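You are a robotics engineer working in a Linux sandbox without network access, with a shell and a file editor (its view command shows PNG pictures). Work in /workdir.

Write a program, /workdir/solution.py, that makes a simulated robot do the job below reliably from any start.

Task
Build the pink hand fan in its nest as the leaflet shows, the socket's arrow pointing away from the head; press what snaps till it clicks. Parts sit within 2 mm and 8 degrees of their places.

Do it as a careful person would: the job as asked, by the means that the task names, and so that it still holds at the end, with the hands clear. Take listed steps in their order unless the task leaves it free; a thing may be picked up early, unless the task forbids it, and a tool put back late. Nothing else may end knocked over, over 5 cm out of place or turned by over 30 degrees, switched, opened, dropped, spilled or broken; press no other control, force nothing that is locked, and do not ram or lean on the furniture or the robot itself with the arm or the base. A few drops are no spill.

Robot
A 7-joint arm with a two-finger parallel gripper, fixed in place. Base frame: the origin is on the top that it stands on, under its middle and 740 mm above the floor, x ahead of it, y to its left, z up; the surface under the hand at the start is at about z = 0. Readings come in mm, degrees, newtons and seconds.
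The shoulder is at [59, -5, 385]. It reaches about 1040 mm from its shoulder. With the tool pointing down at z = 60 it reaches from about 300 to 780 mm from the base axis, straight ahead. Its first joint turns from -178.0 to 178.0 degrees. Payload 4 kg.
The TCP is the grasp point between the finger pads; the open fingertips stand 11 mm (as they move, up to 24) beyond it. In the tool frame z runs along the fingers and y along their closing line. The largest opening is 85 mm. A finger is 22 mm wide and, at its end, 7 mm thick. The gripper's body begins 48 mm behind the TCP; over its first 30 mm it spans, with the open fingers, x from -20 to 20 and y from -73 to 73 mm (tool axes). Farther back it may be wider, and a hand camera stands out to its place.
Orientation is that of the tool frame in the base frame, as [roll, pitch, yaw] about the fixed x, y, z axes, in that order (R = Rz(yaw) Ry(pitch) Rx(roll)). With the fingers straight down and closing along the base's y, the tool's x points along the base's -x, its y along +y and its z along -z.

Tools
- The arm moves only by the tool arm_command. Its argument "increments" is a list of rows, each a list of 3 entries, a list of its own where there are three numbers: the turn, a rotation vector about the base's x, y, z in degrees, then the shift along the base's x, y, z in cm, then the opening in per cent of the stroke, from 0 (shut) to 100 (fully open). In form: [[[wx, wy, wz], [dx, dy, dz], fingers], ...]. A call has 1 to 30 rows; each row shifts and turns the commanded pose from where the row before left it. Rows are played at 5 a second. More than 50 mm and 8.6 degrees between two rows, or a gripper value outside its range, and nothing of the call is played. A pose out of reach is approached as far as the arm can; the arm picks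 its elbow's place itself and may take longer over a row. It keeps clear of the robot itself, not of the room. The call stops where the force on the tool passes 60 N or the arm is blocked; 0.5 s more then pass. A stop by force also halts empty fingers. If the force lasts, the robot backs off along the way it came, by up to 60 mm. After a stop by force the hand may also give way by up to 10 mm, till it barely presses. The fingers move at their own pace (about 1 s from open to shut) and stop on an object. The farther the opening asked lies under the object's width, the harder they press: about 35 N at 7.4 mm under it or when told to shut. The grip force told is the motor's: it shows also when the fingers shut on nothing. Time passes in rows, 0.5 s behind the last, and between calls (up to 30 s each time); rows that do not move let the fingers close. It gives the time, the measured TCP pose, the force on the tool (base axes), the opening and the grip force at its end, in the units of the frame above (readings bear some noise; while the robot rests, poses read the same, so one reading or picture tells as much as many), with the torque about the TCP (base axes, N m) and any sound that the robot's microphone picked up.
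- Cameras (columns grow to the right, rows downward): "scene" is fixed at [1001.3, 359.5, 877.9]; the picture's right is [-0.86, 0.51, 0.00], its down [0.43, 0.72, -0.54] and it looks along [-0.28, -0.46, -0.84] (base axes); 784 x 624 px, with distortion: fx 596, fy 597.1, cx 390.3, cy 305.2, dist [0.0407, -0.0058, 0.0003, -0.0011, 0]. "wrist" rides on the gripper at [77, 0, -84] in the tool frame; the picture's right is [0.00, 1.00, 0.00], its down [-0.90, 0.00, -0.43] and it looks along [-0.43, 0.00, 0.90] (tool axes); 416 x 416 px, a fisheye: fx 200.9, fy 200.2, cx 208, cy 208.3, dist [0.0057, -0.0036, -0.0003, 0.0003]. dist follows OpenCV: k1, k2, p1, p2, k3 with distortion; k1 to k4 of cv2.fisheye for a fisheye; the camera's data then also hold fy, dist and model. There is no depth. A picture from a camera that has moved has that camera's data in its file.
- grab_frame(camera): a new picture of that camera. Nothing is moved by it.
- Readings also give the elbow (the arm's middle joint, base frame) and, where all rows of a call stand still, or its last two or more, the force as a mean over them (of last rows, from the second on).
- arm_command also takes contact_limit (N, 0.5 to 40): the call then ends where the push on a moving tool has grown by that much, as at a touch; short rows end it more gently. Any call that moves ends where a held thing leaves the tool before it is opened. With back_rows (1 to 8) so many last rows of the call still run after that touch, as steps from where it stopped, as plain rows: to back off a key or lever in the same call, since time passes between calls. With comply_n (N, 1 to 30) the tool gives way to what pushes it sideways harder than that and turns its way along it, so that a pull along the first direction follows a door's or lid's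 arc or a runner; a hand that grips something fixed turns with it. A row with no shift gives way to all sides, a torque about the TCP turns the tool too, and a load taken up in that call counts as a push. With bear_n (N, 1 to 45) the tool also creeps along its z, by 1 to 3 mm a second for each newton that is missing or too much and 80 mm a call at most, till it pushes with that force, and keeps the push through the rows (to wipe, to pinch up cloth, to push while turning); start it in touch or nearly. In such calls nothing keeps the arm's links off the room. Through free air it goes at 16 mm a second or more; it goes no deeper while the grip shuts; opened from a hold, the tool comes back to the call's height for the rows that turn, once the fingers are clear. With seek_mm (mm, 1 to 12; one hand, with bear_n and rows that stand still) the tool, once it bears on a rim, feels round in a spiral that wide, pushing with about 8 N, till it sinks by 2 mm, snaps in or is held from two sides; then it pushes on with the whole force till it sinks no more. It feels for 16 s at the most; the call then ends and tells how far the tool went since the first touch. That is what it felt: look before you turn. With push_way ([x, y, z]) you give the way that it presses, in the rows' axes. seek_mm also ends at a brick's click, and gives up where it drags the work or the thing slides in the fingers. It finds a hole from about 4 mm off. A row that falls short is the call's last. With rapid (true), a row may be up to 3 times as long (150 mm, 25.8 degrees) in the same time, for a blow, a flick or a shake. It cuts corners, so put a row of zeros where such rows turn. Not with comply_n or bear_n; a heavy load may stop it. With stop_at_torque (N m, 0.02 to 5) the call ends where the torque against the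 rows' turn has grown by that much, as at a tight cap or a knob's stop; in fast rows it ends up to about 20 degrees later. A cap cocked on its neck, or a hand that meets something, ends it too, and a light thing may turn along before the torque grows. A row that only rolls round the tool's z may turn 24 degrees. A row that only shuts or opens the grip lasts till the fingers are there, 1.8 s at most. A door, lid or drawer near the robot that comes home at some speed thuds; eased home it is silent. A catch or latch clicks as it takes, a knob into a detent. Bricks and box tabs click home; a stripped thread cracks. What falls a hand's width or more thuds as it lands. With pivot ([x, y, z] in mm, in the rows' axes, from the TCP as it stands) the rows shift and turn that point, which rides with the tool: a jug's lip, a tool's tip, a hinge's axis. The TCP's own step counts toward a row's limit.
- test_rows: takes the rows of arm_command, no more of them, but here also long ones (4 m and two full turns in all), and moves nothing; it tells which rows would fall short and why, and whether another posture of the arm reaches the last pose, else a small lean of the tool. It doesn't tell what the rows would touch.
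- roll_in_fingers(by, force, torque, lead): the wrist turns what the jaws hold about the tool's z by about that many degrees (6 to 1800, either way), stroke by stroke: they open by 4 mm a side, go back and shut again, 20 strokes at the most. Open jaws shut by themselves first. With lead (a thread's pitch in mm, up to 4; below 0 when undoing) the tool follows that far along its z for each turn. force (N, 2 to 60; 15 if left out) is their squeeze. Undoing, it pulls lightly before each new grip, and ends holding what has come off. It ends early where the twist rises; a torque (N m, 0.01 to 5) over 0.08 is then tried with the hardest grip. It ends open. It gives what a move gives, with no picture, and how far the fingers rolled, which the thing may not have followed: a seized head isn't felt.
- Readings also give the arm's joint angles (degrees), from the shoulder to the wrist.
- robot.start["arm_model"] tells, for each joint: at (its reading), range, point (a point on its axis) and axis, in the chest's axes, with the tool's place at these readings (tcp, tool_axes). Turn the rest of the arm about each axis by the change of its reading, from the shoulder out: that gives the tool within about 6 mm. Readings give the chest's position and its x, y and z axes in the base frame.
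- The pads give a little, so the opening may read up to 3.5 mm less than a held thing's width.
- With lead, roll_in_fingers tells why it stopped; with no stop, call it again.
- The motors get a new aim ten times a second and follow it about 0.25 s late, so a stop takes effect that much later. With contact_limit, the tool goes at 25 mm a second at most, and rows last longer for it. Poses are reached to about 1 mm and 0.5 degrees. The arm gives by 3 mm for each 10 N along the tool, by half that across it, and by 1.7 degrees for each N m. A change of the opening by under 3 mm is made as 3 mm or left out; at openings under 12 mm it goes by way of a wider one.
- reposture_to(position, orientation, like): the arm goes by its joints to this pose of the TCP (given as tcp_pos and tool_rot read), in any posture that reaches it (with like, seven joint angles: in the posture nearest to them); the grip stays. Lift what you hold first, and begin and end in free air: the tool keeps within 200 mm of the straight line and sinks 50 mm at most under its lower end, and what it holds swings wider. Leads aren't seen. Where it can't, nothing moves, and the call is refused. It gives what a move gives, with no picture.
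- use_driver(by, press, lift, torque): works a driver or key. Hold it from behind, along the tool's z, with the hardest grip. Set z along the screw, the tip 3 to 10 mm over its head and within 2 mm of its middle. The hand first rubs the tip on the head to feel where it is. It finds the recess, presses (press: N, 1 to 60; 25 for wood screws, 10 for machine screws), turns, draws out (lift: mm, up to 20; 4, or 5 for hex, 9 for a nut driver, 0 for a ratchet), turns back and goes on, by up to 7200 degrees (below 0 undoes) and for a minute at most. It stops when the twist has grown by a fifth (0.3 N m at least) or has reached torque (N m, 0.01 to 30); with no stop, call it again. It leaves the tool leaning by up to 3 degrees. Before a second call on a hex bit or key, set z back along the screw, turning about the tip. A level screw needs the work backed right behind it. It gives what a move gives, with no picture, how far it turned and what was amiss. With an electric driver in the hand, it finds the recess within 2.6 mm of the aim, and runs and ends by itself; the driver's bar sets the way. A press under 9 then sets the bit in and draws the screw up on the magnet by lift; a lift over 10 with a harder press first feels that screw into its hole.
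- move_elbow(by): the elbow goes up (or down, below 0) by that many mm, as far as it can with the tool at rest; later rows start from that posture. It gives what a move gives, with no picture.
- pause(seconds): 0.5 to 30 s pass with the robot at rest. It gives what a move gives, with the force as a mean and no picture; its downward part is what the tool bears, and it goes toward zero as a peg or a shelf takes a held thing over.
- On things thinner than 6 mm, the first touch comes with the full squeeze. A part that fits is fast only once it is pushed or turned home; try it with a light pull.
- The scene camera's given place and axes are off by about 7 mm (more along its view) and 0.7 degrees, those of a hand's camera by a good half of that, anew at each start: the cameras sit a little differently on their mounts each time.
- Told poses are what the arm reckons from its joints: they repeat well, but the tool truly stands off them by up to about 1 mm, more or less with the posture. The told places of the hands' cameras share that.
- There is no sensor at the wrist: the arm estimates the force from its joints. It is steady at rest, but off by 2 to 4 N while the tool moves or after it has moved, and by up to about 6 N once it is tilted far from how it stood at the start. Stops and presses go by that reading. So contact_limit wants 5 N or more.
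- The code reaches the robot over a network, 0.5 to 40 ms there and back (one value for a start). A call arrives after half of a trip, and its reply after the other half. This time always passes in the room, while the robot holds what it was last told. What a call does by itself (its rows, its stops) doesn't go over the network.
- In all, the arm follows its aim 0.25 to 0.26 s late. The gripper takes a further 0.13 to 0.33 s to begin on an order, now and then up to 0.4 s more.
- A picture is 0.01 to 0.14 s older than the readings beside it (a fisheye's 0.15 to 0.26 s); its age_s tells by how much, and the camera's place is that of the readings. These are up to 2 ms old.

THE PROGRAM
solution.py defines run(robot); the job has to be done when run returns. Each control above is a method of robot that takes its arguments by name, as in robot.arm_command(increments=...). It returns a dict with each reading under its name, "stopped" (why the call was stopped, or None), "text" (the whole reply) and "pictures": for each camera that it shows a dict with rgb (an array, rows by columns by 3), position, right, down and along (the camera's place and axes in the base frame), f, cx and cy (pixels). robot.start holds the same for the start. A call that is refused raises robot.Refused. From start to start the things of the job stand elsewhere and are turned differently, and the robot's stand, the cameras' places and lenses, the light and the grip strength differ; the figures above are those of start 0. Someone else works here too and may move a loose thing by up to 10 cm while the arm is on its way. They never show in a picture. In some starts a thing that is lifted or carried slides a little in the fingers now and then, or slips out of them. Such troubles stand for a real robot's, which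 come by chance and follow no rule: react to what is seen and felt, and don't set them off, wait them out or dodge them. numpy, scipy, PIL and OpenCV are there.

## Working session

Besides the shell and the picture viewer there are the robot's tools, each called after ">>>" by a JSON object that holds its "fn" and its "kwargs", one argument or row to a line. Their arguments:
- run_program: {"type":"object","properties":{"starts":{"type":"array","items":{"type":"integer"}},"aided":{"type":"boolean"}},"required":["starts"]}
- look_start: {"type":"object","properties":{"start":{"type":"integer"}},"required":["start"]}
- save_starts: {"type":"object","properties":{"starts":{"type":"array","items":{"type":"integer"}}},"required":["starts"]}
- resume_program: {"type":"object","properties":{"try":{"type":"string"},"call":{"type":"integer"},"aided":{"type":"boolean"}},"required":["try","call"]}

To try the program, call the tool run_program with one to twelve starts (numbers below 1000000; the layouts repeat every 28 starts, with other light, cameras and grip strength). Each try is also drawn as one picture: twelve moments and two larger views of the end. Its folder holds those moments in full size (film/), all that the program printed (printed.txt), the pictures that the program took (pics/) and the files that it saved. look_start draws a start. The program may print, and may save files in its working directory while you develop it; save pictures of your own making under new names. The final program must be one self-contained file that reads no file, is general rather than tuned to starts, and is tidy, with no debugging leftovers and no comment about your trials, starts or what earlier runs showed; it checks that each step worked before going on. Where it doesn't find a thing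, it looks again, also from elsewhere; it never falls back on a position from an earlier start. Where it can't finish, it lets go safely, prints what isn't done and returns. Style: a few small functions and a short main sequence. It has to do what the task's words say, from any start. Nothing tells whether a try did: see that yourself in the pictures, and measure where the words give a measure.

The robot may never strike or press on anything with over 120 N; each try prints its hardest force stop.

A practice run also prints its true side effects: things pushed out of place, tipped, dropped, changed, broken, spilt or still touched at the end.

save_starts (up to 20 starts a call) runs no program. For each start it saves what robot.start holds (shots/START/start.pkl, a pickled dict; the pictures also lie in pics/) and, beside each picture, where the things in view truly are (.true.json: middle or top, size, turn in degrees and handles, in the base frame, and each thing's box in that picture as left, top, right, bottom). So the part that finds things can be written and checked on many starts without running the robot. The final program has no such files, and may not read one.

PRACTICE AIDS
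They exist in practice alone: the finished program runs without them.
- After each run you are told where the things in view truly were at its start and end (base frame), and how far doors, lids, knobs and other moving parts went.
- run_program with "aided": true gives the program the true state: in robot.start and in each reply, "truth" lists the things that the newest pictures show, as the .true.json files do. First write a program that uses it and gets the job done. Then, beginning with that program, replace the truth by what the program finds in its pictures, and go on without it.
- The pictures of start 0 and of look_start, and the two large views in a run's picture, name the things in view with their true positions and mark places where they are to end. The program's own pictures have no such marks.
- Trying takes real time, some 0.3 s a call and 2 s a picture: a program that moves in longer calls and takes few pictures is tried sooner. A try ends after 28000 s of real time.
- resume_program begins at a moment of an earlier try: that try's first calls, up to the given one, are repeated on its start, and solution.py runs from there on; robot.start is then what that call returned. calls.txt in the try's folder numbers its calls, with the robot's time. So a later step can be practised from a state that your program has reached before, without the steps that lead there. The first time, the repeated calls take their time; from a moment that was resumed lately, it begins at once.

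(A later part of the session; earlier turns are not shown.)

>>> {"fn": "run_program", "kwargs": {
  "starts": [2,3,4,5,6,7,9,10],
  "aided": true
}}

```text
start 2: the program ran to its end; ended at 409 s after 247 calls; force stops 0; side effects: none; picture: runs/020_start2/film.png
truly, at the start (base frame, mm): ribbed handle shell middle [700.0, -273.0, 11.0], turned 89.0 degrees; charging socket block middle [697.0, -383.0, 14.0], turned 89.0 degrees; fan battery cell middle [459.0, -76.0, 9.0], turned 76.0 degrees; switch board middle [633.0, -226.0, 10.0], turned 89.0 degrees; head housing middle [695.0, 241.0, 31.0], turned 102.0 degrees; small motor middle [691.0, 336.0, 19.0], turned 102.0 degrees; front grille middle [570.0, 202.0, 8.0], turned 102.0 degrees; cell clip middle [631.0, -296.0, 11.0], turned 89.0 degrees; button cap middle [630.0, -366.0, 10.0], turned 89.0 degrees; loose impeller middle [630.0, 311.0, 12.0], turned 102.0 degrees; display cap middle [634.0, 217.0, 8.0], turned 102.0 degrees; front ring middle [549.0, 290.0, 9.0], turned 102.0 degrees; handle cover middle [566.0, -294.0, 13.0], turned 89.0 degrees; hand fan leaflet middle [304.0, -78.0, 133.0], turned 85.0 degrees
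truly, at the end (base frame, mm): ribbed handle shell middle [615.0, -63.0, 32.0], turned 90.0 degrees; head housing middle [615.0, 24.0, 35.0], turned 90.0 degrees; front grille middle [615.0, 33.0, 62.0], turned 91.0 degrees; button cap middle [614.0, -29.0, 47.0], turned 90.0 degrees; loose impeller middle [615.0, 33.0, 49.0], turned 90.0 degrees; display cap middle [615.0, 33.0, 65.0], turned 91.0 degrees; front ring middle [615.0, 33.0, 63.0], turned 90.0 degrees; handle cover middle [615.0, -63.0, 42.0], turned 90.0 degrees; handle parts tray middle [634.0, -296.0, 7.0], turned 89.0 degrees; hand fan leaflet middle [304.0, -78.0, 133.0], turned 85.0 degrees; head parts tray middle [625.0, 260.0, 7.0], turned 102.0 degrees
The fan is built.

start 3: the program ran to its end; ended at 463 s after 263 calls; force stops 0; side effects: none; picture: runs/020_start3/film.png
truly, at the start (base frame, mm): ribbed handle shell middle [733.0, -323.0, 11.0], turned 86.0 degrees; charging socket block middle [725.0, -433.0, 14.0], turned 86.0 degrees; fan battery cell middle [569.0, -42.0, 9.0], turned 110.0 degrees; switch board middle [669.0, -274.0, 10.0], turned 86.0 degrees; head housing middle [713.0, 171.0, 31.0], turned 116.0 degrees; small motor middle [685.0, 263.0, 19.0], turned 116.0 degrees; front grille middle [602.0, 103.0, 8.0], turned 116.0 degrees; cell clip middle [664.0, -343.0, 11.0], turned 86.0 degrees; button cap middle [659.0, -413.0, 10.0], turned 86.0 degrees; loose impeller middle [632.0, 223.0, 12.0], turned 116.0 degrees; display cap middle [659.0, 133.0, 8.0], turned 116.0 degrees; front ring middle [560.0, 183.0, 9.0], turned 116.0 degrees; handle cover middle [599.0, -339.0, 13.0], turned 86.0 degrees; boxed wrist strap middle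 [384.0, 246.0, 14.0], turned 90.0 degrees; boxed wrist strap middle [386.0, 297.0, 14.0], turned 89.0 degrees; boxed wrist strap middle [386.0, 349.0, 14.0], turned 88.0 degrees
truly, at the end (base frame, mm): ribbed handle shell middle [715.0, -113.0, 32.0], turned 90.0 degrees; head housing middle [715.0, -27.0, 35.0], turned 90.0 degrees; front grille middle [714.0, -18.0, 62.0], turned 90.0 degrees; button cap middle [714.0, -78.0, 47.0], turned 90.0 degrees; loose impeller middle [714.0, -17.0, 49.0], turned 90.0 degrees; display cap middle [714.0, -18.0, 65.0], turned 90.0 degrees; front ring middle [715.0, -17.0, 63.0], turned 88.0 degrees; handle cover middle [715.0, -113.0, 42.0], turned 90.0 degrees; handle parts tray middle [667.0, -344.0, 7.0], turned 86.0 degrees; hand fan leaflet middle [421.0, -213.0, 133.0], turned 89.0 degrees; head parts tray middle [641.0, 172.0, 7.0], turned 116.0 degrees
The fan is built.

start 4: the program ran to its end; ended at 257 s after 150 calls; force stops 0; side effects: none; picture: runs/020_start4/film.png
truly, at the start (base frame, mm): ribbed handle shell middle [703.0, -137.0, 11.0], turned -173.0 degrees; charging socket block middle [812.0, -123.0, 14.0], turned -173.0 degrees; fan battery cell middle [463.0, -392.0, 9.0], turned 160.0 degrees; switch board middle [667.0, -210.0, 10.0], turned -173.0 degrees; head housing middle [228.0, -192.0, 31.0], turned -156.0 degrees; small motor middle [135.0, -216.0, 19.0], turned -156.0 degrees; front grille middle [291.0, -306.0, 8.0], turned -156.0 degrees; cell clip middle [736.0, -201.0, 11.0], turned -173.0 degrees; button cap middle [806.0, -193.0, 10.0], turned -173.0 degrees; loose impeller middle [173.0, -271.0, 12.0], turned -156.0 degrees; display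 cap middle [263.0, -247.0, 8.0], turned -156.0 degrees; front ring middle [210.0, -345.0, 9.0], turned -156.0 degrees; handle cover middle [744.0, -266.0, 13.0], turned -173.0 degrees; handle parts tray middle [736.0, -199.0, 7.0], turned -173.0 degrees
truly, at the end (base frame, mm): ribbed handle shell middle [513.0, -236.0, 32.0], turned 180.0 degrees; charging socket block middle [567.0, -236.0, 37.0], turned 180.0 degrees; fan battery cell middle [527.0, -236.0, 36.0], turned 180.0 degrees; switch board middle [479.0, -235.0, 40.0], turned -180.0 degrees; head housing middle [228.0, -192.0, 31.0], turned -156.0 degrees; small motor middle [135.0, -216.0, 19.0], turned -156.0 degrees; front grille middle [291.0, -306.0, 8.0], turned -156.0 degrees; cell clip middle [527.0, -236.0, 40.0], turned 179.0 degrees; button cap middle [606.0, -157.0, 20.0], turned -173.0 degrees; loose impeller middle [173.0, -271.0, 12.0], turned -156.0 degrees; display cap middle [263.0, -247.0, 8.0], turned -156.0 degrees; front ring middle [210.0, -345.0, 9.0], turned -156.0 degrees; handle cover middle [745.0, -266.0, 13.0], turned -173.0 degrees; handle parts tray middle [736.0, -199.0, 7.0], turned -173.0 degrees; hand fan leaflet middle [451.0, -531.0, 133.0], turned 179.0 degrees; head parts tray middle [224.0, -265.0, 7.0], turned -156.0 degrees
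Not done, as the button cap could not be taken. Still to fit: button cap, head housing, motor, impeller, front grille, display cap, front ring, handle cover

start 5: the program ran to its end; ended at 105 s after 54 calls; force stops 0; side effects: none; picture: runs/020_start5/film.png
truly, at the start (base frame, mm): ribbed handle shell middle [683.0, -316.0, 11.0], turned 89.0 degrees; charging socket block middle [682.0, -426.0, 14.0], turned 89.0 degrees; fan battery cell middle [505.0, -94.0, 9.0], turned 87.0 degrees; switch board middle [615.0, -271.0, 10.0], turned 89.0 degrees; head housing middle [672.0, 157.0, 31.0], turned 89.0 degrees; small motor middle [688.0, 252.0, 19.0], turned 89.0 degrees; front grille middle [541.0, 147.0, 8.0], turned 89.0 degrees; cell clip middle [614.0, -341.0, 11.0], turned 89.0 degrees; button cap middle [614.0, -411.0, 10.0], turned 89.0 degrees; loose impeller middle [623.0, 240.0, 12.0], turned 89.0 degrees; display cap middle [606.0, 148.0, 8.0], turned 89.0 degrees; front ring middle [540.0, 237.0, 9.0], turned 89.0 degrees; handle cover middle [549.0, -340.0, 13.0], turned 89.0 degrees; head parts tray middle [607.0, 191.0, 7.0], turned 89.0 degrees; boxed wrist strap middle [336.0, 297.0, 14.0], turned 89.0 degrees; boxed wrist strap middle [334.0, 246.0, 14.0], turned 90.0 degrees
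truly, at the end (base frame, mm): ribbed handle shell middle [666.0, -113.0, 32.0], turned 90.0 degrees; charging socket block middle [566.0, -234.0, 14.0], turned 89.0 degrees; fan battery cell middle [505.0, -94.0, 9.0], turned 87.0 degrees; switch board middle [615.0, -271.0, 10.0], turned 89.0 degrees; head housing middle [672.0, 157.0, 31.0], turned 89.0 degrees; small motor middle [688.0, 252.0, 19.0], turned 89.0 degrees; front grille middle [541.0, 147.0, 8.0], turned 89.0 degrees; cell clip middle [614.0, -341.0, 11.0], turned 89.0 degrees; button cap middle [614.0, -411.0, 10.0], turned 89.0 degrees; loose impeller middle [623.0, 240.0, 12.0], turned 89.0 degrees; display cap middle [606.0, 148.0, 8.0], turned 89.0 degrees; front ring middle [540.0, 237.0, 9.0], turned 89.0 degrees; handle cover middle [549.0, -340.0, 13.0], turned 89.0 degrees; handle parts tray middle [617.0, -341.0, 7.0], turned 89.0 degrees; hand fan leaflet middle [366.0, -81.0, 133.0], turned 91.0 degrees
Not done, as the hand was stopped on its way: None. Still to fit: socket block, battery cell, cell clip, switch board, button cap, head housing, motor, impeller, front grille, display cap, front ring, handle cover

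start 6: the program ran to its end; ended at 414 s after 247 calls; force stops 0; side effects: none; picture: runs/020_start6/film.png
truly, at the start (base frame, mm): ribbed handle shell middle [680.0, -223.0, 11.0], turned 90.0 degrees; charging socket block middle [680.0, -333.0, 14.0], turned 90.0 degrees; fan battery cell middle [562.0, -43.0, 12.0], turned 90.0 degrees; switch board middle [612.0, -178.0, 10.0], turned 90.0 degrees; head housing middle [724.0, 277.0, 31.0], turned 112.0 degrees; small motor middle [703.0, 370.0, 19.0], turned 112.0 degrees; front grille middle [608.0, 217.0, 8.0], turned 112.0 degrees; cell clip middle [612.0, -248.0, 11.0], turned 90.0 degrees; button cap middle [612.0, -318.0, 10.0], turned 90.0 degrees; loose impeller middle [647.0, 334.0, 12.0], turned 112.0 degrees; display cap middle [667.0, 243.0, 8.0], turned 112.0 degrees; front ring middle [572.0, 300.0, 9.0], turned 112.0 degrees; handle cover middle [547.0, -248.0, 13.0], turned 90.0 degrees; hand fan leaflet middle [344.0, -73.0, 133.0], turned 87.0 degrees; handle parts tray middle [615.0, -248.0, 7.0], turned 90.0 degrees
truly, at the end (base frame, mm): ribbed handle shell middle [665.0, -13.0, 32.0], turned 90.0 degrees; head housing middle [665.0, 74.0, 35.0], turned 90.0 degrees; front grille middle [666.0, 83.0, 62.0], turned 91.0 degrees; button cap middle [666.0, 21.0, 47.0], turned 90.0 degrees; loose impeller middle [664.0, 83.0, 49.0], turned 90.0 degrees; display cap middle [666.0, 83.0, 65.0], turned 91.0 degrees; front ring middle [665.0, 83.0, 63.0], turned 89.0 degrees; handle cover middle [665.0, -13.0, 42.0], turned 90.0 degrees; handle parts tray middle [615.0, -248.0, 7.0], turned 90.0 degrees; hand fan leaflet middle [344.0, -73.0, 133.0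], turned 87.0 degrees; head parts tray middle [651.0, 283.0, 7.0], turned 112.0 degrees
The fan is built.

start 7: the program ran to its end; ended at 406 s after 234 calls; force stops 0; side effects: none; picture: runs/020_start7/film.png
truly, at the start (base frame, mm): ribbed handle shell middle [684.0, -225.0, 11.0], turned 87.0 degrees; charging socket block middle [678.0, -335.0, 14.0], turned 87.0 degrees; fan battery cell middle [530.0, 88.0, 9.0], turned 58.0 degrees; switch board middle [618.0, -177.0, 10.0], turned 87.0 degrees; head housing middle [651.0, 249.0, 31.0], turned 85.0 degrees; small motor middle [675.0, 342.0, 19.0], turned 85.0 degrees; front grille middle [520.0, 249.0, 8.0], turned 85.0 degrees; cell clip middle [615.0, -247.0, 11.0], turned 87.0 degrees; button cap middle [611.0, -316.0, 10.0], turned 87.0 degrees; loose impeller middle [609.0, 335.0, 12.0], turned 85.0 degrees; display cap middle [585.0, 244.0, 8.0], turned 85.0 degrees; front ring middle [526.0, 338.0, 9.0], turned 85.0 degrees; handle cover middle [550.0, -243.0, 13.0], turned 87.0 degrees; hand fan leaflet middle [355.0, -91.0, 133.0], turned 96.0 degrees; handle parts tray middle [618.0, -247.0, 7.0], turned 87.0 degrees
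truly, at the end (base frame, mm): ribbed handle shell middle [665.0, -13.0, 32.0], turned 90.0 degrees; head housing middle [665.0, 74.0, 35.0], turned 90.0 degrees; front grille middle [665.0, 84.0, 62.0], turned 89.0 degrees; button cap middle [664.0, 22.0, 47.0], turned 90.0 degrees; loose impeller middle [665.0, 84.0, 49.0], turned 89.0 degrees; display cap middle [665.0, 84.0, 65.0], turned 89.0 degrees; front ring middle [665.0, 83.0, 63.0], turned 88.0 degrees; handle cover middle [665.0, -13.0, 42.0], turned 90.0 degrees; handle parts tray middle [618.0, -247.0, 7.0], turned 87.0 degrees; hand fan leaflet middle [355.0, -91.0, 133.0], turned 96.0 degrees; head parts tray middle [589.0, 287.0, 7.0], turned 85.0 degrees
The fan is built.

start 9: the program ran to its end; ended at 415 s after 261 calls; force stops 0; side effects: none; picture: runs/020_start9/film.png
truly, at the start (base frame, mm): ribbed handle shell middle [653.0, 274.0, 11.0], turned 136.0 degrees; charging socket block middle [732.0, 198.0, 14.0], turned 136.0 degrees; fan battery cell middle [334.0, 320.0, 9.0], turned 122.0 degrees; switch board middle [573.0, 256.0, 10.0], turned 136.0 degrees; head housing middle [405.0, 642.0, 31.0], turned 122.0 degrees; small motor middle [368.0, 730.0, 19.0], turned 122.0 degrees; front grille middle [302.0, 562.0, 8.0], turned 122.0 degrees; cell clip middle [624.0, 208.0, 11.0], turned 136.0 degrees; button cap middle [674.0, 160.0, 10.0], turned 136.0 degrees; loose impeller middle [319.0, 684.0, 12.0], turned 122.0 degrees; display cap middle [356.0, 598.0, 8.0], turned 122.0 degrees; front ring middle [251.0, 636.0, 9.0], turned 122.0 degrees; handle cover middle [579.0, 161.0, 13.0], turned 136.0 degrees; hand fan leaflet middle [213.0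, 193.0, 133.0], turned 132.0 degrees; boxed wrist strap middle [-8.0, 410.0, 14.0], turned 135.0 degrees; boxed wrist strap middle [-43.0, 447.0, 14.0], turned 134.0 degrees
truly, at the end (base frame, mm): ribbed handle shell middle [480.0, 390.0, 32.0], turned 135.0 degrees; head housing middle [418.0, 452.0, 35.0], turned 134.0 degrees; front grille middle [412.0, 459.0, 62.0], turned 136.0 degrees; button cap middle [456.0, 415.0, 47.0], turned 134.0 degrees; loose impeller middle [411.0, 459.0, 49.0], turned 136.0 degrees; display cap middle [412.0, 459.0, 65.0], turned 135.0 degrees; front ring middle [412.0, 459.0, 63.0], turned 136.0 degrees; handle cover middle [480.0, 390.0, 42.0], turned 135.0 degrees; handle parts tray middle [626.0, 210.0, 7.0], turned 136.0 degrees; hand fan leaflet middle [213.0, 193.0, 133.0], turned 132.0 degrees; head parts tray middle [333.0, 635.0, 7.0], turned 122.0 degrees
The fan is built.

start 10: the program ran to its end; ended at 433 s after 266 calls; force stops 0; side effects: none; picture: runs/020_start10/film.png
truly, at the start (base frame, mm): ribbed handle shell middle [633.0, -228.0, 11.0], turned 89.0 degrees; charging socket block middle [630.0, -338.0, 14.0], turned 89.0 degrees; fan battery cell middle [465.0, -28.0, 9.0], turned 83.0 degrees; switch board middle [566.0, -182.0, 10.0], turned 89.0 degrees; head housing middle [684.0, 220.0, 31.0], turned 76.0 degrees; small motor middle [721.0, 308.0, 19.0], turned 76.0 degrees; front grille middle [555.0, 239.0, 8.0], turned 76.0 degrees; cell clip middle [564.0, -252.0, 11.0], turned 89.0 degrees; button cap middle [563.0, -322.0, 10.0], turned 89.0 degrees; loose impeller middle [655.0, 311.0, 12.0], turned 76.0 degrees; display cap middle [618.0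, 225.0, 8.0], turned 76.0 degrees; front ring middle [574.0, 327.0, 9.0], turned 76.0 degrees; handle cover middle [499.0, -250.0, 13.0], turned 89.0 degrees; hand fan leaflet middle [304.0, 24.0, 133.0], turned 84.0 degrees; head parts tray middle [629.0, 267.0, 7.0], turned 76.0 degrees; handle parts tray middle [567.0, -252.0, 7.0], turned 89.0 degrees
truly, at the end (base frame, mm): ribbed handle shell middle [615.0, -13.0, 32.0], turned 90.0 degrees; head housing middle [615.0, 73.0, 35.0], turned 90.0 degrees; front grille middle [616.0, 82.0, 62.0], turned 90.0 degrees; button cap middle [615.0, 21.0, 47.0], turned 90.0 degrees; loose impeller middle [615.0, 83.0, 49.0], turned 90.0 degrees; display cap middle [616.0, 82.0, 65.0], turned 90.0 degrees; front ring middle [615.0, 82.0, 63.0], turned 90.0 degrees; handle cover middle [615.0, -13.0, 42.0], turned 90.0 degrees; handle parts tray middle [567.0, -252.0, 7.0], turned 89.0 degrees; hand fan leaflet middle [304.0, 24.0, 133.0], turned 84.0 degrees; head parts tray middle [629.0, 267.0, 7.0], turned 76.0 degrees
The fan is built.
```

```bash
cd /workdir; python3 dev/summ.py 020 9 | cut -c1-250; python3 dev/slide.py 020
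```

```text
== runs/020_start10 grasps 16 cpu 30 The fan is built.
   102 check switch board [-0.26 0.45 0.00 1.09] 0.48
   112 touch button cap [0.84 0.69 3.00]
   119 fit head housing 0.34 [686.3 230.9 4.00 75.50]
   121 match head housing 0.41 [494.5 -225.0 0.00 0.00]
   121 fit head housing 0.31 [492.9 -224.7 4.00 111.5]
   123 match head housing 0.00 None
   181 grasp impeller [-0.09 -0.53 -2.59] 13.70 [1.40 -0.30 0.50]
   220 push display cap [0.84 0.16 1.01] False
   233 grasp front ring [1.19 1.19 4.84] 56.40 [-0.10 0.40 9.00]
== runs/020_start2 grasps 14 cpu 27 The fan is built.
   169 grasp impeller [0.59 -0.30 -2.89] 13.70 [0.80 0.20 0.30]
   208 push display cap [1.25 0.30 1.21] False
   221 grasp front ring [1.46 0.96 4.04] 58.00 [1.40 0.20 5.30]
== runs/020_start3 grasps 15 cpu 30 The fan is built.
   29 touch handle shell [0.08 -0.28 2.80]
   30 odd seek ['time: 79.5'] []
   30 odd sought handle shell [-0.22 0.52 -0.50]
   35 pressed handle shell 1.42 1.32
   51 fit socket block 0.56 [620.7 -237.3 4.00 87.00]
   64 pressed socket block 1.50 1.50
   82 pressed battery cell 1.50 1.50
   149 touch head housing [-0.45 0.62 6.02]
   150 odd seek ['time: 274.6'] []
== runs/020_start4 grasps 11 cpu 20 Not done, as the button cap could not be taken. Still to fit: button c
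   43 fit socket block 0.52 [811.7 -123.5 4.00 188.0]
   113 touch switch board [0.10 -0.06 4.10]
   114 STOP stopped in row 3: it sank and bears again, or is held from two sides; the commanded pose is now the measured one
   114 odd seek ['time: 202.2'] []
   114 odd sought switch board [-1.10 0.24 0.40]
   133 odd grasp button cap [-0.27 -0.10 6.20] 23.90
   138 odd grasp button cap [-0.50 -0.28 6.00] 23.90
   143 odd grasp button cap [0.20 -0.28 6.20] 23.70
   148 odd grasp button cap [-0.03 -0.12 6.10] 23.10
== runs/020_start5 grasps 2 cpu 18 Not done, as the hand was stopped on its way: None. Still to fit: sock
   50 fit socket block 0.50 [566.2 -233.5 4.00 90.38]
   52 match socket block 0.45 [660.9 -455.6 0.00 90.00]
   52 fit socket block 0.32 [662.1 -456.4 4.00 92.94]
   53 REACH
   54 REACH
== runs/020_start6 grasps 14 cpu 28 The fan is built.
   39 fit socket block 0.58 [680.2 -332.5 4.00 90.34]
   126 touch head housing [0.59 2.32 3.45]
   127 STOP stopped in row 3: it sank and bears again, or is held from two sides; the commanded pose is now the measured one
   127 odd seek ['time: 220.7'] []
   127 odd sought head housing [2.99 3.62 1.95]
   169 grasp impeller [0.38 0.60 -2.29] 13.50 [-1.20 0.00 3.00]
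   197 check front grille [-0.28 1.12 0.00 0.00] 0.39
   208 push display cap [0.18 0.04 1.01] False
== runs/020_start7 grasps 13 cpu 30 The fan is built.
   104 check switch board [0.09 1.07 0.00 0.13] 0.48
   128 touch head housing [0.74 0.49 6.37]
   129 odd seek ['time: 236.3'] []
   129 odd sought head housing [1.64 -0.41 0.37]
   160 grasp impeller [0.19 0.43 -3.19] 13.60 [-0.40 1.60 3.10]
   208 grasp front ring [1.19 0.61 4.04] 58.50 [-2.00 0.60 7.10]
== runs/020_start9 grasps 15 cpu 28 The fan is built.
   179 grasp impeller [-0.03 -0.12 -2.79] 13.70 [1.90 0.80 0.80]
   209 match display cap 0.00 None
   220 push display cap [0.91 0.43 0.91] False
   245 match handle cover 0.02 [616.3 239.4 0.00 48.00]
   260 check handle cover [-1.82 -0.13 0.00 0.13] 0.84
020_start10 14 #6 @110 button cap [0.2, -0.2, -1.8, 0.0, 0.0]
020_start2 14
020_start3 15
020_start4 7
020_start5 2
020_start6 14
020_start7 13
020_start9 15
```

```bash
cd /workdir && ls && ls dev && wc -l dev/main.py dev/dbg.py && sed -n 1,330p dev/main.py
```

```text
dev
pics
runs
shots
solution.py
start0
v
base.py
c1.py
c10.py
c11.py
c12.py
c13.py
c2.py
c3.py
c4.py
c5.py
c6.py
c7.py
c8.py
c9.py
dbg.py
e1.py
e2.py
e3.py
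e4.py
e5.py
e6.py
e7.py
e8.py
e9.py
ed.py
exp.py
fit.py
held.py
main.py
mont.py
off.py
pd.py
percept.py
sheet.py
slide.py
summ.py
t1.py
t10.py
t11.py
t12.py
t13.py
t14.py
t2.py
t3.py
t4.py
t5.py
t6.py
t7.py
t8.py
t9.py
tr.py
vis.py
  795 dev/main.py
   38 dev/dbg.py
  833 total
"""Builds the hand fan in its nest, in the order of the leaflet.

Lengths are in mm, angles in degrees. A part's own frame has its origin under its middle, x towards
the fan's head and z up; the nest's frame is that of the seated handle shell, at table height.
A pose of a thing is [x, y, z, yaw]. A pose of the hand is [x, y, z, yaw, lean], taken at the TCP:
yaw is the side on which the camera rides, and a positive lean lowers the camera.
"""
from dataclasses import dataclass
from itertools import product

import cv2
import numpy as np
from scipy.optimize import least_squares
from scipy.spatial.transform import Rotation as Rot

SHOULDER = np.array([60.0, 0.0, 385.0])
WRIST_TO_TCP = 309.5
WRIST_RANGE = (252.0, 724.0)   # distances from shoulder to wrist at which the arm works well
STROKE = 85.0
CAMERA_AHEAD = 77.0            # from the TCP along the tool's x
TRAY_FLOOR = 4.0
HIGH_Z = 370.0                 # TCP height at which the hand passes over the leaflet
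LOOK_Z = 90.0                  # TCP height at which open fingertips clear the whole fan
LOOSE_TOP = 38.0               # height of the nest's cradle and of the loose parts, but for the housing
HEAD_X = 96.5                  # from the middle of the shell to the axis of the head


class Failed(Exception):
    """A step did not work."""


# ---------------------------------------------------------------- shapes and parts

def disc(r, x=0.0):
    a = np.linspace(0, 2 * np.pi, 48, endpoint=False)
    return np.stack([x + r * np.cos(a), r * np.sin(a)], 1)


def box(length, width, x=0.0, y=0.0, r=0.0):
    a = np.radians(np.linspace(0, 90, 7) + 90 * np.arange(4)[:, None])
    corners = np.array([[1, 1], [-1, 1], [-1, -1], [1, -1]]) * [length / 2 - r, width / 2 - r]
    return (corners[:, None] + r * np.stack([np.cos(a), np.sin(a)], -1)).reshape(-1, 2) + [x, y]


def edge(shape, top, foot=None, hole=False, where=None):
    """Points on a wall's outline as rows of x, y, normal x, normal y, top z and foot z."""
    ring = np.vstack([shape, shape[:1]])
    run = np.r_[0, np.cumsum(np.linalg.norm(np.diff(ring, axis=0), axis=1))]
    n = int(np.clip(run[-1] / 1.5, 32, 160))

    def at(s):
        return np.stack([np.interp(s, run, c) for c in ring.T], 1)

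    s = (np.arange(n) + 0.5) * run[-1] / n
    along = at(s + 0.6) - at(s - 0.6)
    size = np.linalg.norm(along, axis=1)
    normal = along[:, ::-1] / size[:, None] * ([-1, 1] if hole else [1, -1])
    rows = np.column_stack([at(s), normal, np.full(n, top), np.full(n, top if foot is None else foot)])
    return rows[(size > 1.17) & (True if where is None else where(*at(s).T))]


def cell_edge():
    rows = edge(box(65, 18), 9)
    rows[:, 4:] += np.sqrt(np.maximum(81 - rows[:, 1:2] ** 2, 0))
    return rows


@dataclass(eq=False)
class Part:
    name: str
    patches: list           # how it looks from above: (outline, height, colours), the first being its body
    edges: list             # outlines for the fine fit
    width: float = 0.0      # between the fingers
    grip: float = 0.0       # height of the fingertips when it is held for fitting
    low: float = 0.0        # the lowest that the fingertips may go beside it
    seat: tuple = ()        # x and z of its origin in the nest
    height: float = 0.0
    period: int = 0         # it looks the same after this turn; 0 if it is round
    marks: tuple = ()       # bright points that show which way it faces
    around: str = 'tray navy table'
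    snaps: bool = False
    slide: float = 0.0      # the way that it sinks by itself, where the fingers can't follow
    lean: float = 0.0       # the most that the hand may lean while fitting it
    turn: int = 15          # the most that the fingers may stand askew when fetching it
    ledge: bool = False     # the fingertips are set down on it, at the height of the grip
    feel: float = 0.0       # the gap with which the fingertips rest on its top
    setback: float = 0.0    # how far behind it the hand stands to look at it


HANDLE = box(120, 40, r=6)
ROUND = dict(turn=90, setback=CAMERA_AHEAD)
NEST = Part('nest', [(box(220, 90, 31.5), 12, 'grey'), (box(130, 54), 12, 'black')],
            [edge(box(220.3, 90.6, 31.5), 8, where=lambda x, y: x > -55),
             edge(disc(28.6, HEAD_X), 19.5, 8, hole=True),
             edge(box(200, 53.6), 25, 8, where=lambda x, y: abs(x) < 33)], period=360)
SHELL = Part('handle shell', [(HANDLE, 13, 'pink'), (disc(7, 34), 13, 'pink'), (disc(7, -34), 13, 'pink')],
             [edge(HANDLE, 13, where=lambda x, y: abs(y) > 10)],
             width=40, grip=3, low=1.5, feel=31, seat=(0, 25), height=13, period=360, lean=20,
             marks=[(x, s * y, 12) for x, y in ((-36, 14.5), (9, 16.5)) for s in (-1, 1)])
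BLOCK = Part('socket block', [(box(8, 20), 19, 'navy'), (box(6, 9), 19, None)], 
             [edge(box(8, 20), 19, 1.5), edge(np.array([[2.9, -4.3], [2.9, 4.3], [-3.6, 0]]), 19)],
             width=20, grip=13.5, low=3, seat=(-53.3, 26.5), height=19, period=360, around='tray table',
             marks=[(2.3, -2.5, 19), (2.3, 2.5, 19)])
CELL = Part('battery cell', [(box(65, 18), 9, 'teal')], [cell_edge()],
            width=17.7, grip=7, low=4, seat=(-13.5, 26.3), height=18, period=180, slide=5, setback=45,
            around='tray navy table black')
CLIP = Part('cell clip', [(box(14, 24), 15, 'black')], [edge(box(14, 24), 14.5, 12)],
            width=24, grip=8.5, low=3, seat=(-13.6, 32.5), height=15, period=180, snaps=True)
BOARD = Part('switch board', [(box(23, 31), 1.6, 'green table brass'), (box(13, 13), 8, 'grey brass')],
             [edge(box(23, 31), 1.2, -0.5), edge(box(12, 12), 6.8)],
             width=12, grip=4.5, low=3, seat=(34.2, 34.3), height=11, period=180)
BUTTON = Part('button cap', [(disc(6), 9.5, 'pink')], [edge(disc(5.5), 9.5, -0.5)],
              width=11.7, grip=4, low=2, seat=(34.2, 41.5), height=11, snaps=True)
HOUSING = Part('head housing', [(disc(27.9), 54, 'pink'), (disc(17), 54, None)],
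               [edge(disc(24), 50, hole=True), edge(disc(9.6), 28),
                edge(box(40, 15.2, -30), 37.5, where=lambda x, y: abs(x + 37) < 3)],
               width=55, grip=41, low=39.5, feel=46, seat=(HEAD_X, 8), height=54, lean=12, **ROUND,
               marks=[(x, y, 37.5) for x in (-44, -41, -38) for y in np.arange(-8, 8.5)])
MOTOR = Part('motor', [(disc(7.7), 22, 'grey'), (disc(3), 22, None)], [edge(disc(7.5), 22)],
             width=15.8, grip=18, low=8, seat=(HEAD_X, 25.7), height=29, slide=1.7, **ROUND)
IMPELLER = Part('impeller', [(disc(21), 9, 'grey'), (disc(9), 9, 'grey')], [edge(disc(6.1), 17)],
                width=13.5, grip=11, low=11.5, ledge=True, seat=(HEAD_X, 40), height=17, snaps=True, **ROUND)
GRILLE = Part('front grille', [(disc(26), 4, 'pink grey'), (disc(22), 4, 'tray navy table grey'), (disc(12.4), 8, 'pink')],
              [edge(disc(25.4), 4, 0), edge(disc(12.4), 8)],
              width=24.2, grip=4, low=4.5, ledge=True, feel=16, seat=(HEAD_X, 58), height=8, **ROUND)
CAP = Part('display cap', [(disc(12), 7, 'black')], [edge(disc(12), 7, 4)],
           width=23.8, grip=3.5, low=2, seat=(HEAD_X, 61), height=8, snaps=True, **ROUND)
RING = Part('front ring', [(disc(29.5), 9, 'grey'), (disc(23), 9, 'tray navy table')],
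            [edge(disc(28.1), 10)],
            width=59.3, grip=1.8, low=1.5, feel=46, seat=(HEAD_X, 58.5), height=10, snaps=True, **ROUND)
COVER = Part('handle cover', [(HANDLE, 16, 'pink')], [edge(box(116, 38.7, 1, r=6), 16, where=lambda x, y: x < 50), edge(disc(6.5, 34.2), 16, hole=True)],
             width=40, grip=8, low=6.5, seat=(0, 33), height=18, period=360, lean=12, snaps=True,
             marks=[(-34.2, 0, 18)])
STEPS = [SHELL, BLOCK, CELL, CLIP, BOARD, BUTTON, HOUSING, MOTOR, IMPELLER, GRILLE, CAP, RING, COVER]

TABLE = np.array([60.0, 85.0, 77.0])
COLOURS = {
    'table': [TABLE, (40, 60, 55), (80, 108, 98)],
    'tray': [(48, 114, 182), (75, 135, 205), (105, 155, 220), (28, 85, 140)],
    'pink': [(245, 190, 192), (200, 150, 153), (120, 85, 87), (128, 100, 118), (60, 38, 41), (225, 205, 208)],
    'navy': [(42, 72, 128), (20, 43, 90), (62, 90, 150)],
    'teal': [(45, 160, 152), (25, 125, 118)],
    'green': [(55, 110, 65), (34, 78, 47)],
    'black': [(64, 66, 69), (36, 37, 39)],
    'grey': [(145, 149, 157), (102, 109, 123), (122, 128, 126), (215, 220, 222)],
    'brass': [(215, 180, 70), (150, 130, 80)],
}


def wrap(angle, period=360):
    return (angle + period / 2) % period - period / 2


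def turned(points, yaw):
    """Points turned about the z axis."""
    points = np.array(points, float)
    c, s = np.cos(np.radians(yaw)), np.sin(np.radians(yaw))
    points[..., :2] = points[..., :2] @ [[c, s], [-s, c]]
    return points


def placed(points, pose):
    return turned(points, pose[3]) + pose[:3]


def radius(part):
    return np.linalg.norm(part.patches[0][0], axis=1).max()


def hand_rotation(yaw, lean):
    return Rot.from_euler('xyz', [180, lean, yaw], degrees=True)


def tip_length(gap):
    """How far the fingertips stand beyond the TCP."""
    return np.interp(gap, [12.5, 26, 42.2, 53, 64.4, 75, 85], [23.8, 23.6, 21.9, 20.1, 17.5, 14.5, 10.8])


# ---------------------------------------------------------------- seeing

def colour_features(rgb):
    r, g, b = np.log(np.moveaxis(np.asarray(rgb, np.float32), -1, 0) + 12)
    return np.stack([r - g, 1.3 * (b - g), 0.45 * g], -1)


PALETTE = colour_features([c for shades in COLOURS.values() for c in shades])
PALETTE_NAMES = np.array([name for name, shades in COLOURS.items() for _ in shades])


def white_balance(rgb):
    """Gains that bring the green table top to its known colour."""
    pixels = cv2.blur(rgb, (3, 3)).reshape(-1, 3).astype(float)
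    r, g, b = pixels.T
    return TABLE / np.median(pixels[(g > 1.15 * r) & (g < 2 * r) & (g > 0.98 * b) & (g < 1.5 * b) & (g > 25)], 0)


class View:
    """A picture, the camera that took it and, for the wrist camera, the hand that is in its way."""

    def __init__(self, picture, reading=None, mount=np.zeros(6), gains=None):
        self.picture, self.reading = picture, reading
        self.gains = white_balance(picture['rgb']) if gains is None else gains
        self.rgb = (picture['rgb'] * self.gains).astype(np.float32)
        self.given = Rot.from_matrix(np.array([picture[k] for k in ('right', 'down', 'along')], float).T)
        self.remount(mount)

    def remount(self, mount):
        """Corrects the camera's place by a turn and a shift in its own axes."""
        self.origin = self.picture['position'] + self.given.apply(mount[3:])
        self.axes = (self.given * Rot.from_rotvec(mount[:3], degrees=True)).as_matrix()

    def project(self, points):
        x, y, z = np.moveaxis((points - self.origin) @ self.axes, -1, 0)
        p, k = self.picture, self.picture['dist']
        if p['model'] == 'fisheye':
            r = np.hypot(x, y) + 1e-9
            t = np.arctan2(r, z)
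            scale = t * np.polyval([*k[3::-1], 1], t * t) / r
        else:
            z = np.maximum(z, 0.7 * np.hypot(x, y))
            scale = np.polyval([k[1], k[0], 1], (x * x + y * y) / z ** 2) / z
        return np.stack([p['cx'] + p['f'] * x * scale, p['cy'] + p['fy'] * y * scale], -1)

    def shows(self, points):
        """Which points are in the picture and not behind the fingers."""
        h, w = self.rgb.shape[:2]
        off = self.project(points) - [w / 2, h / 2]
        if self.reading is None:
            return np.all(abs(off) < [w / 2 - 2, h / 2 - 2], -1)
        seen = np.linalg.norm(off, axis=-1) < w / 2 - 4
        tool = Rot.from_euler('xyz', self.reading['tool_rot'], degrees=True).as_matrix()
        eye, ray = (self.origin - self.reading['tcp_pos']) @ tool, (points - self.origin) @ tool
        gap = self.reading['finger_gap']
        for face in (11, -11):
            share = (face - eye[0]) / np.minimum(ray[..., 0], -1e-6)
            _, y, z = np.moveaxis(eye + np.minimum(share, 1)[..., None] * ray, -1, 0)
            seen &= (share > 1) | (z > tip_length(gap) + 3) | ((abs(y) < gap / 2 - 2) & (z > -30))
        return seen

    def sample(self, pixels):
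        pixels = pixels.astype(np.float32)
        return cv2.remap(self.rgb, pixels[..., 0], pixels[..., 1], cv2.INTER_CUBIC).clip(0)

    def colours(self, points):
        """The names of the colours at a grid of points."""
        features = colour_features(self.sample(self.project(points)))
        nearest = np.argmax(features @ PALETTE.T - 0.5 * (PALETTE ** 2).sum(1), -1)
        return np.where(self.shows(points), PALETTE_NAMES[nearest], '')


def grid(centre, z, half, step):
    a = np.arange(-int(half / step), int(half / step) + 1) * step
    return np.stack(np.broadcast_arrays(centre[0] + a, centre[1] + a[:, None], z), -1)


def stencil(part, yaw, slant, half, step):
    """Masks of a part from above, each with the colours that belong there.

    What lies 1 mm under the top of its body is seen shifted by slant.
    """
    top = part.patches[0][1]

    def fill(shape, heights, grow):
        points = np.vstack([turned(shape, yaw) + (top - z) * slant for z in heights])
        mask = np.zeros((2 * half + 1,) * 2, np.uint8)
        cv2.fillConvexPoly(mask, cv2.convexHull(np.int32((points / step + half) * 16)), 1, shift=4)
        kernel = cv2.getStructuringElement(cv2.MORPH_ELLIPSE, (2 * abs(grow) + 1,) * 2)
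        return (cv2.dilate if grow > 0 else cv2.erode)(mask, kernel) > 0

    body = part.patches[0][0]
    masks = [(fill(body, (0, top), 4) & ~fill(body, (0, top), 1), part.around)]
    for shape, z, colours in part.patches:
        masks = [(mask & ~fill(shape, [z], 0), names) for mask, names in masks] + [(fill(shape, [z], -1), colours)]
    return [(np.float32(mask / max(mask.sum(), 1)), colours) for mask, colours in masks if colours]


def match(view, part, centre, spread, step=1.0):
    """The likeliest pose of an upright part within radius of centre, and its score from 0 to 1."""
    top = part.patches[0][1]
    slant = (view.origin[:2] - centre[:2]) / view.origin[2]
    half = int((radius(part) + top * np.linalg.norm(slant)) / step) + 6
    points = grid(centre, TRAY_FLOOR + top, spread + half * step, step)
    names = view.colours(points)
    maps = {colours: np.float32(np.isin(names, colours.split())) for _, colours in stencil(part, 0, slant, half, step)}
    best = 0.0, None
    for yaw in range(0, max(part.period, 1), 6 if half * step > 45 else 10):
        score = cv2.blur(np.prod([cv2.matchTemplate(maps[colours], mask, cv2.TM_CCORR)
                                  for mask, colours in stencil(part, yaw, slant, half, step)], 0), (3, 3))
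        i, j = np.unravel_index(score.argmax(), score.shape)
        if score[i, j] > best[0]:
            best = score[i, j], np.array([*points[i + half, j + half, :2], 0, yaw])
    return best


def floor_height(view, part, pose):
    """The height of what a part lies on: a tray, the cell's dark rest or the table."""
    body, top, _ = part.patches[0]
    rim = edge(body, top)
    names = view.colours(placed(np.column_stack([rim[:, :2] + 5 * rim[:, 2:4], rim[:, 4]]), pose)[None])
    return TRAY_FLOOR if np.isin(names, ['tray', 'navy']).mean() > 0.4 else 3.0 if (names == 'black').mean() > 0.2 else 0.0


def edge_points(view, rows, pose):
    """The outline as this view sees it: a wall that faces the camera ends at its foot."""
    points = placed(rows[:, [0, 1, 4]], pose)
    normals = turned(rows[:, 2:4], pose[3])
    facing = ((view.origin - points)[:, :2] * normals).sum(1) > 0
    points[facing, 2] = pose[2] + rows[facing, 5]
    return points, np.column_stack([normals, 0 * facing])


def measure_edge(view, rows, pose, reach):
    """Finds an outline within reach pixels: its points in the part's frame, the pixels and their normals."""
    points, normals = edge_points(view, rows, pose)
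    seen = view.shows(points) & view.shows(points + 2 * normals)
    if seen.sum() < 3:
        return np.zeros((0, 3)), np.zeros((0, 2)), np.zeros((0, 2))
    points, normals = points[seen], normals[seen]
    pixels = view.project(points)
    along = view.project(points + 0.1 * turned(normals, 90)) - pixels
    along /= np.linalg.norm(along, axis=1, keepdims=True)
    across = turned(along, 90)
    offsets = np.arange(-reach - 1.5, reach + 1.6, 0.25)
    lines = pixels[:, None] + offsets[:, None] * across[:, None]
    profiles = sum(view.sample(lines + k * along[:, None]) ** 1.5 for k in (-1, 0, 1))
    contrast = np.median(profiles[:, offsets < -1].mean(1) - profiles[:, offsets > 1].mean(1), 0)
    slope = (profiles[:, :-6] - profiles[:, 6:]) @ contrast
    offsets = offsets[3:-3]
    i = np.argmax((slope * np.exp(-0.5 * (offsets / (reach + 1)) ** 2))[:, 1:-1], 1) + 1
    before, peak, after = (slope[np.arange(len(i)), i + k] for k in (-1, 0, 1))
```

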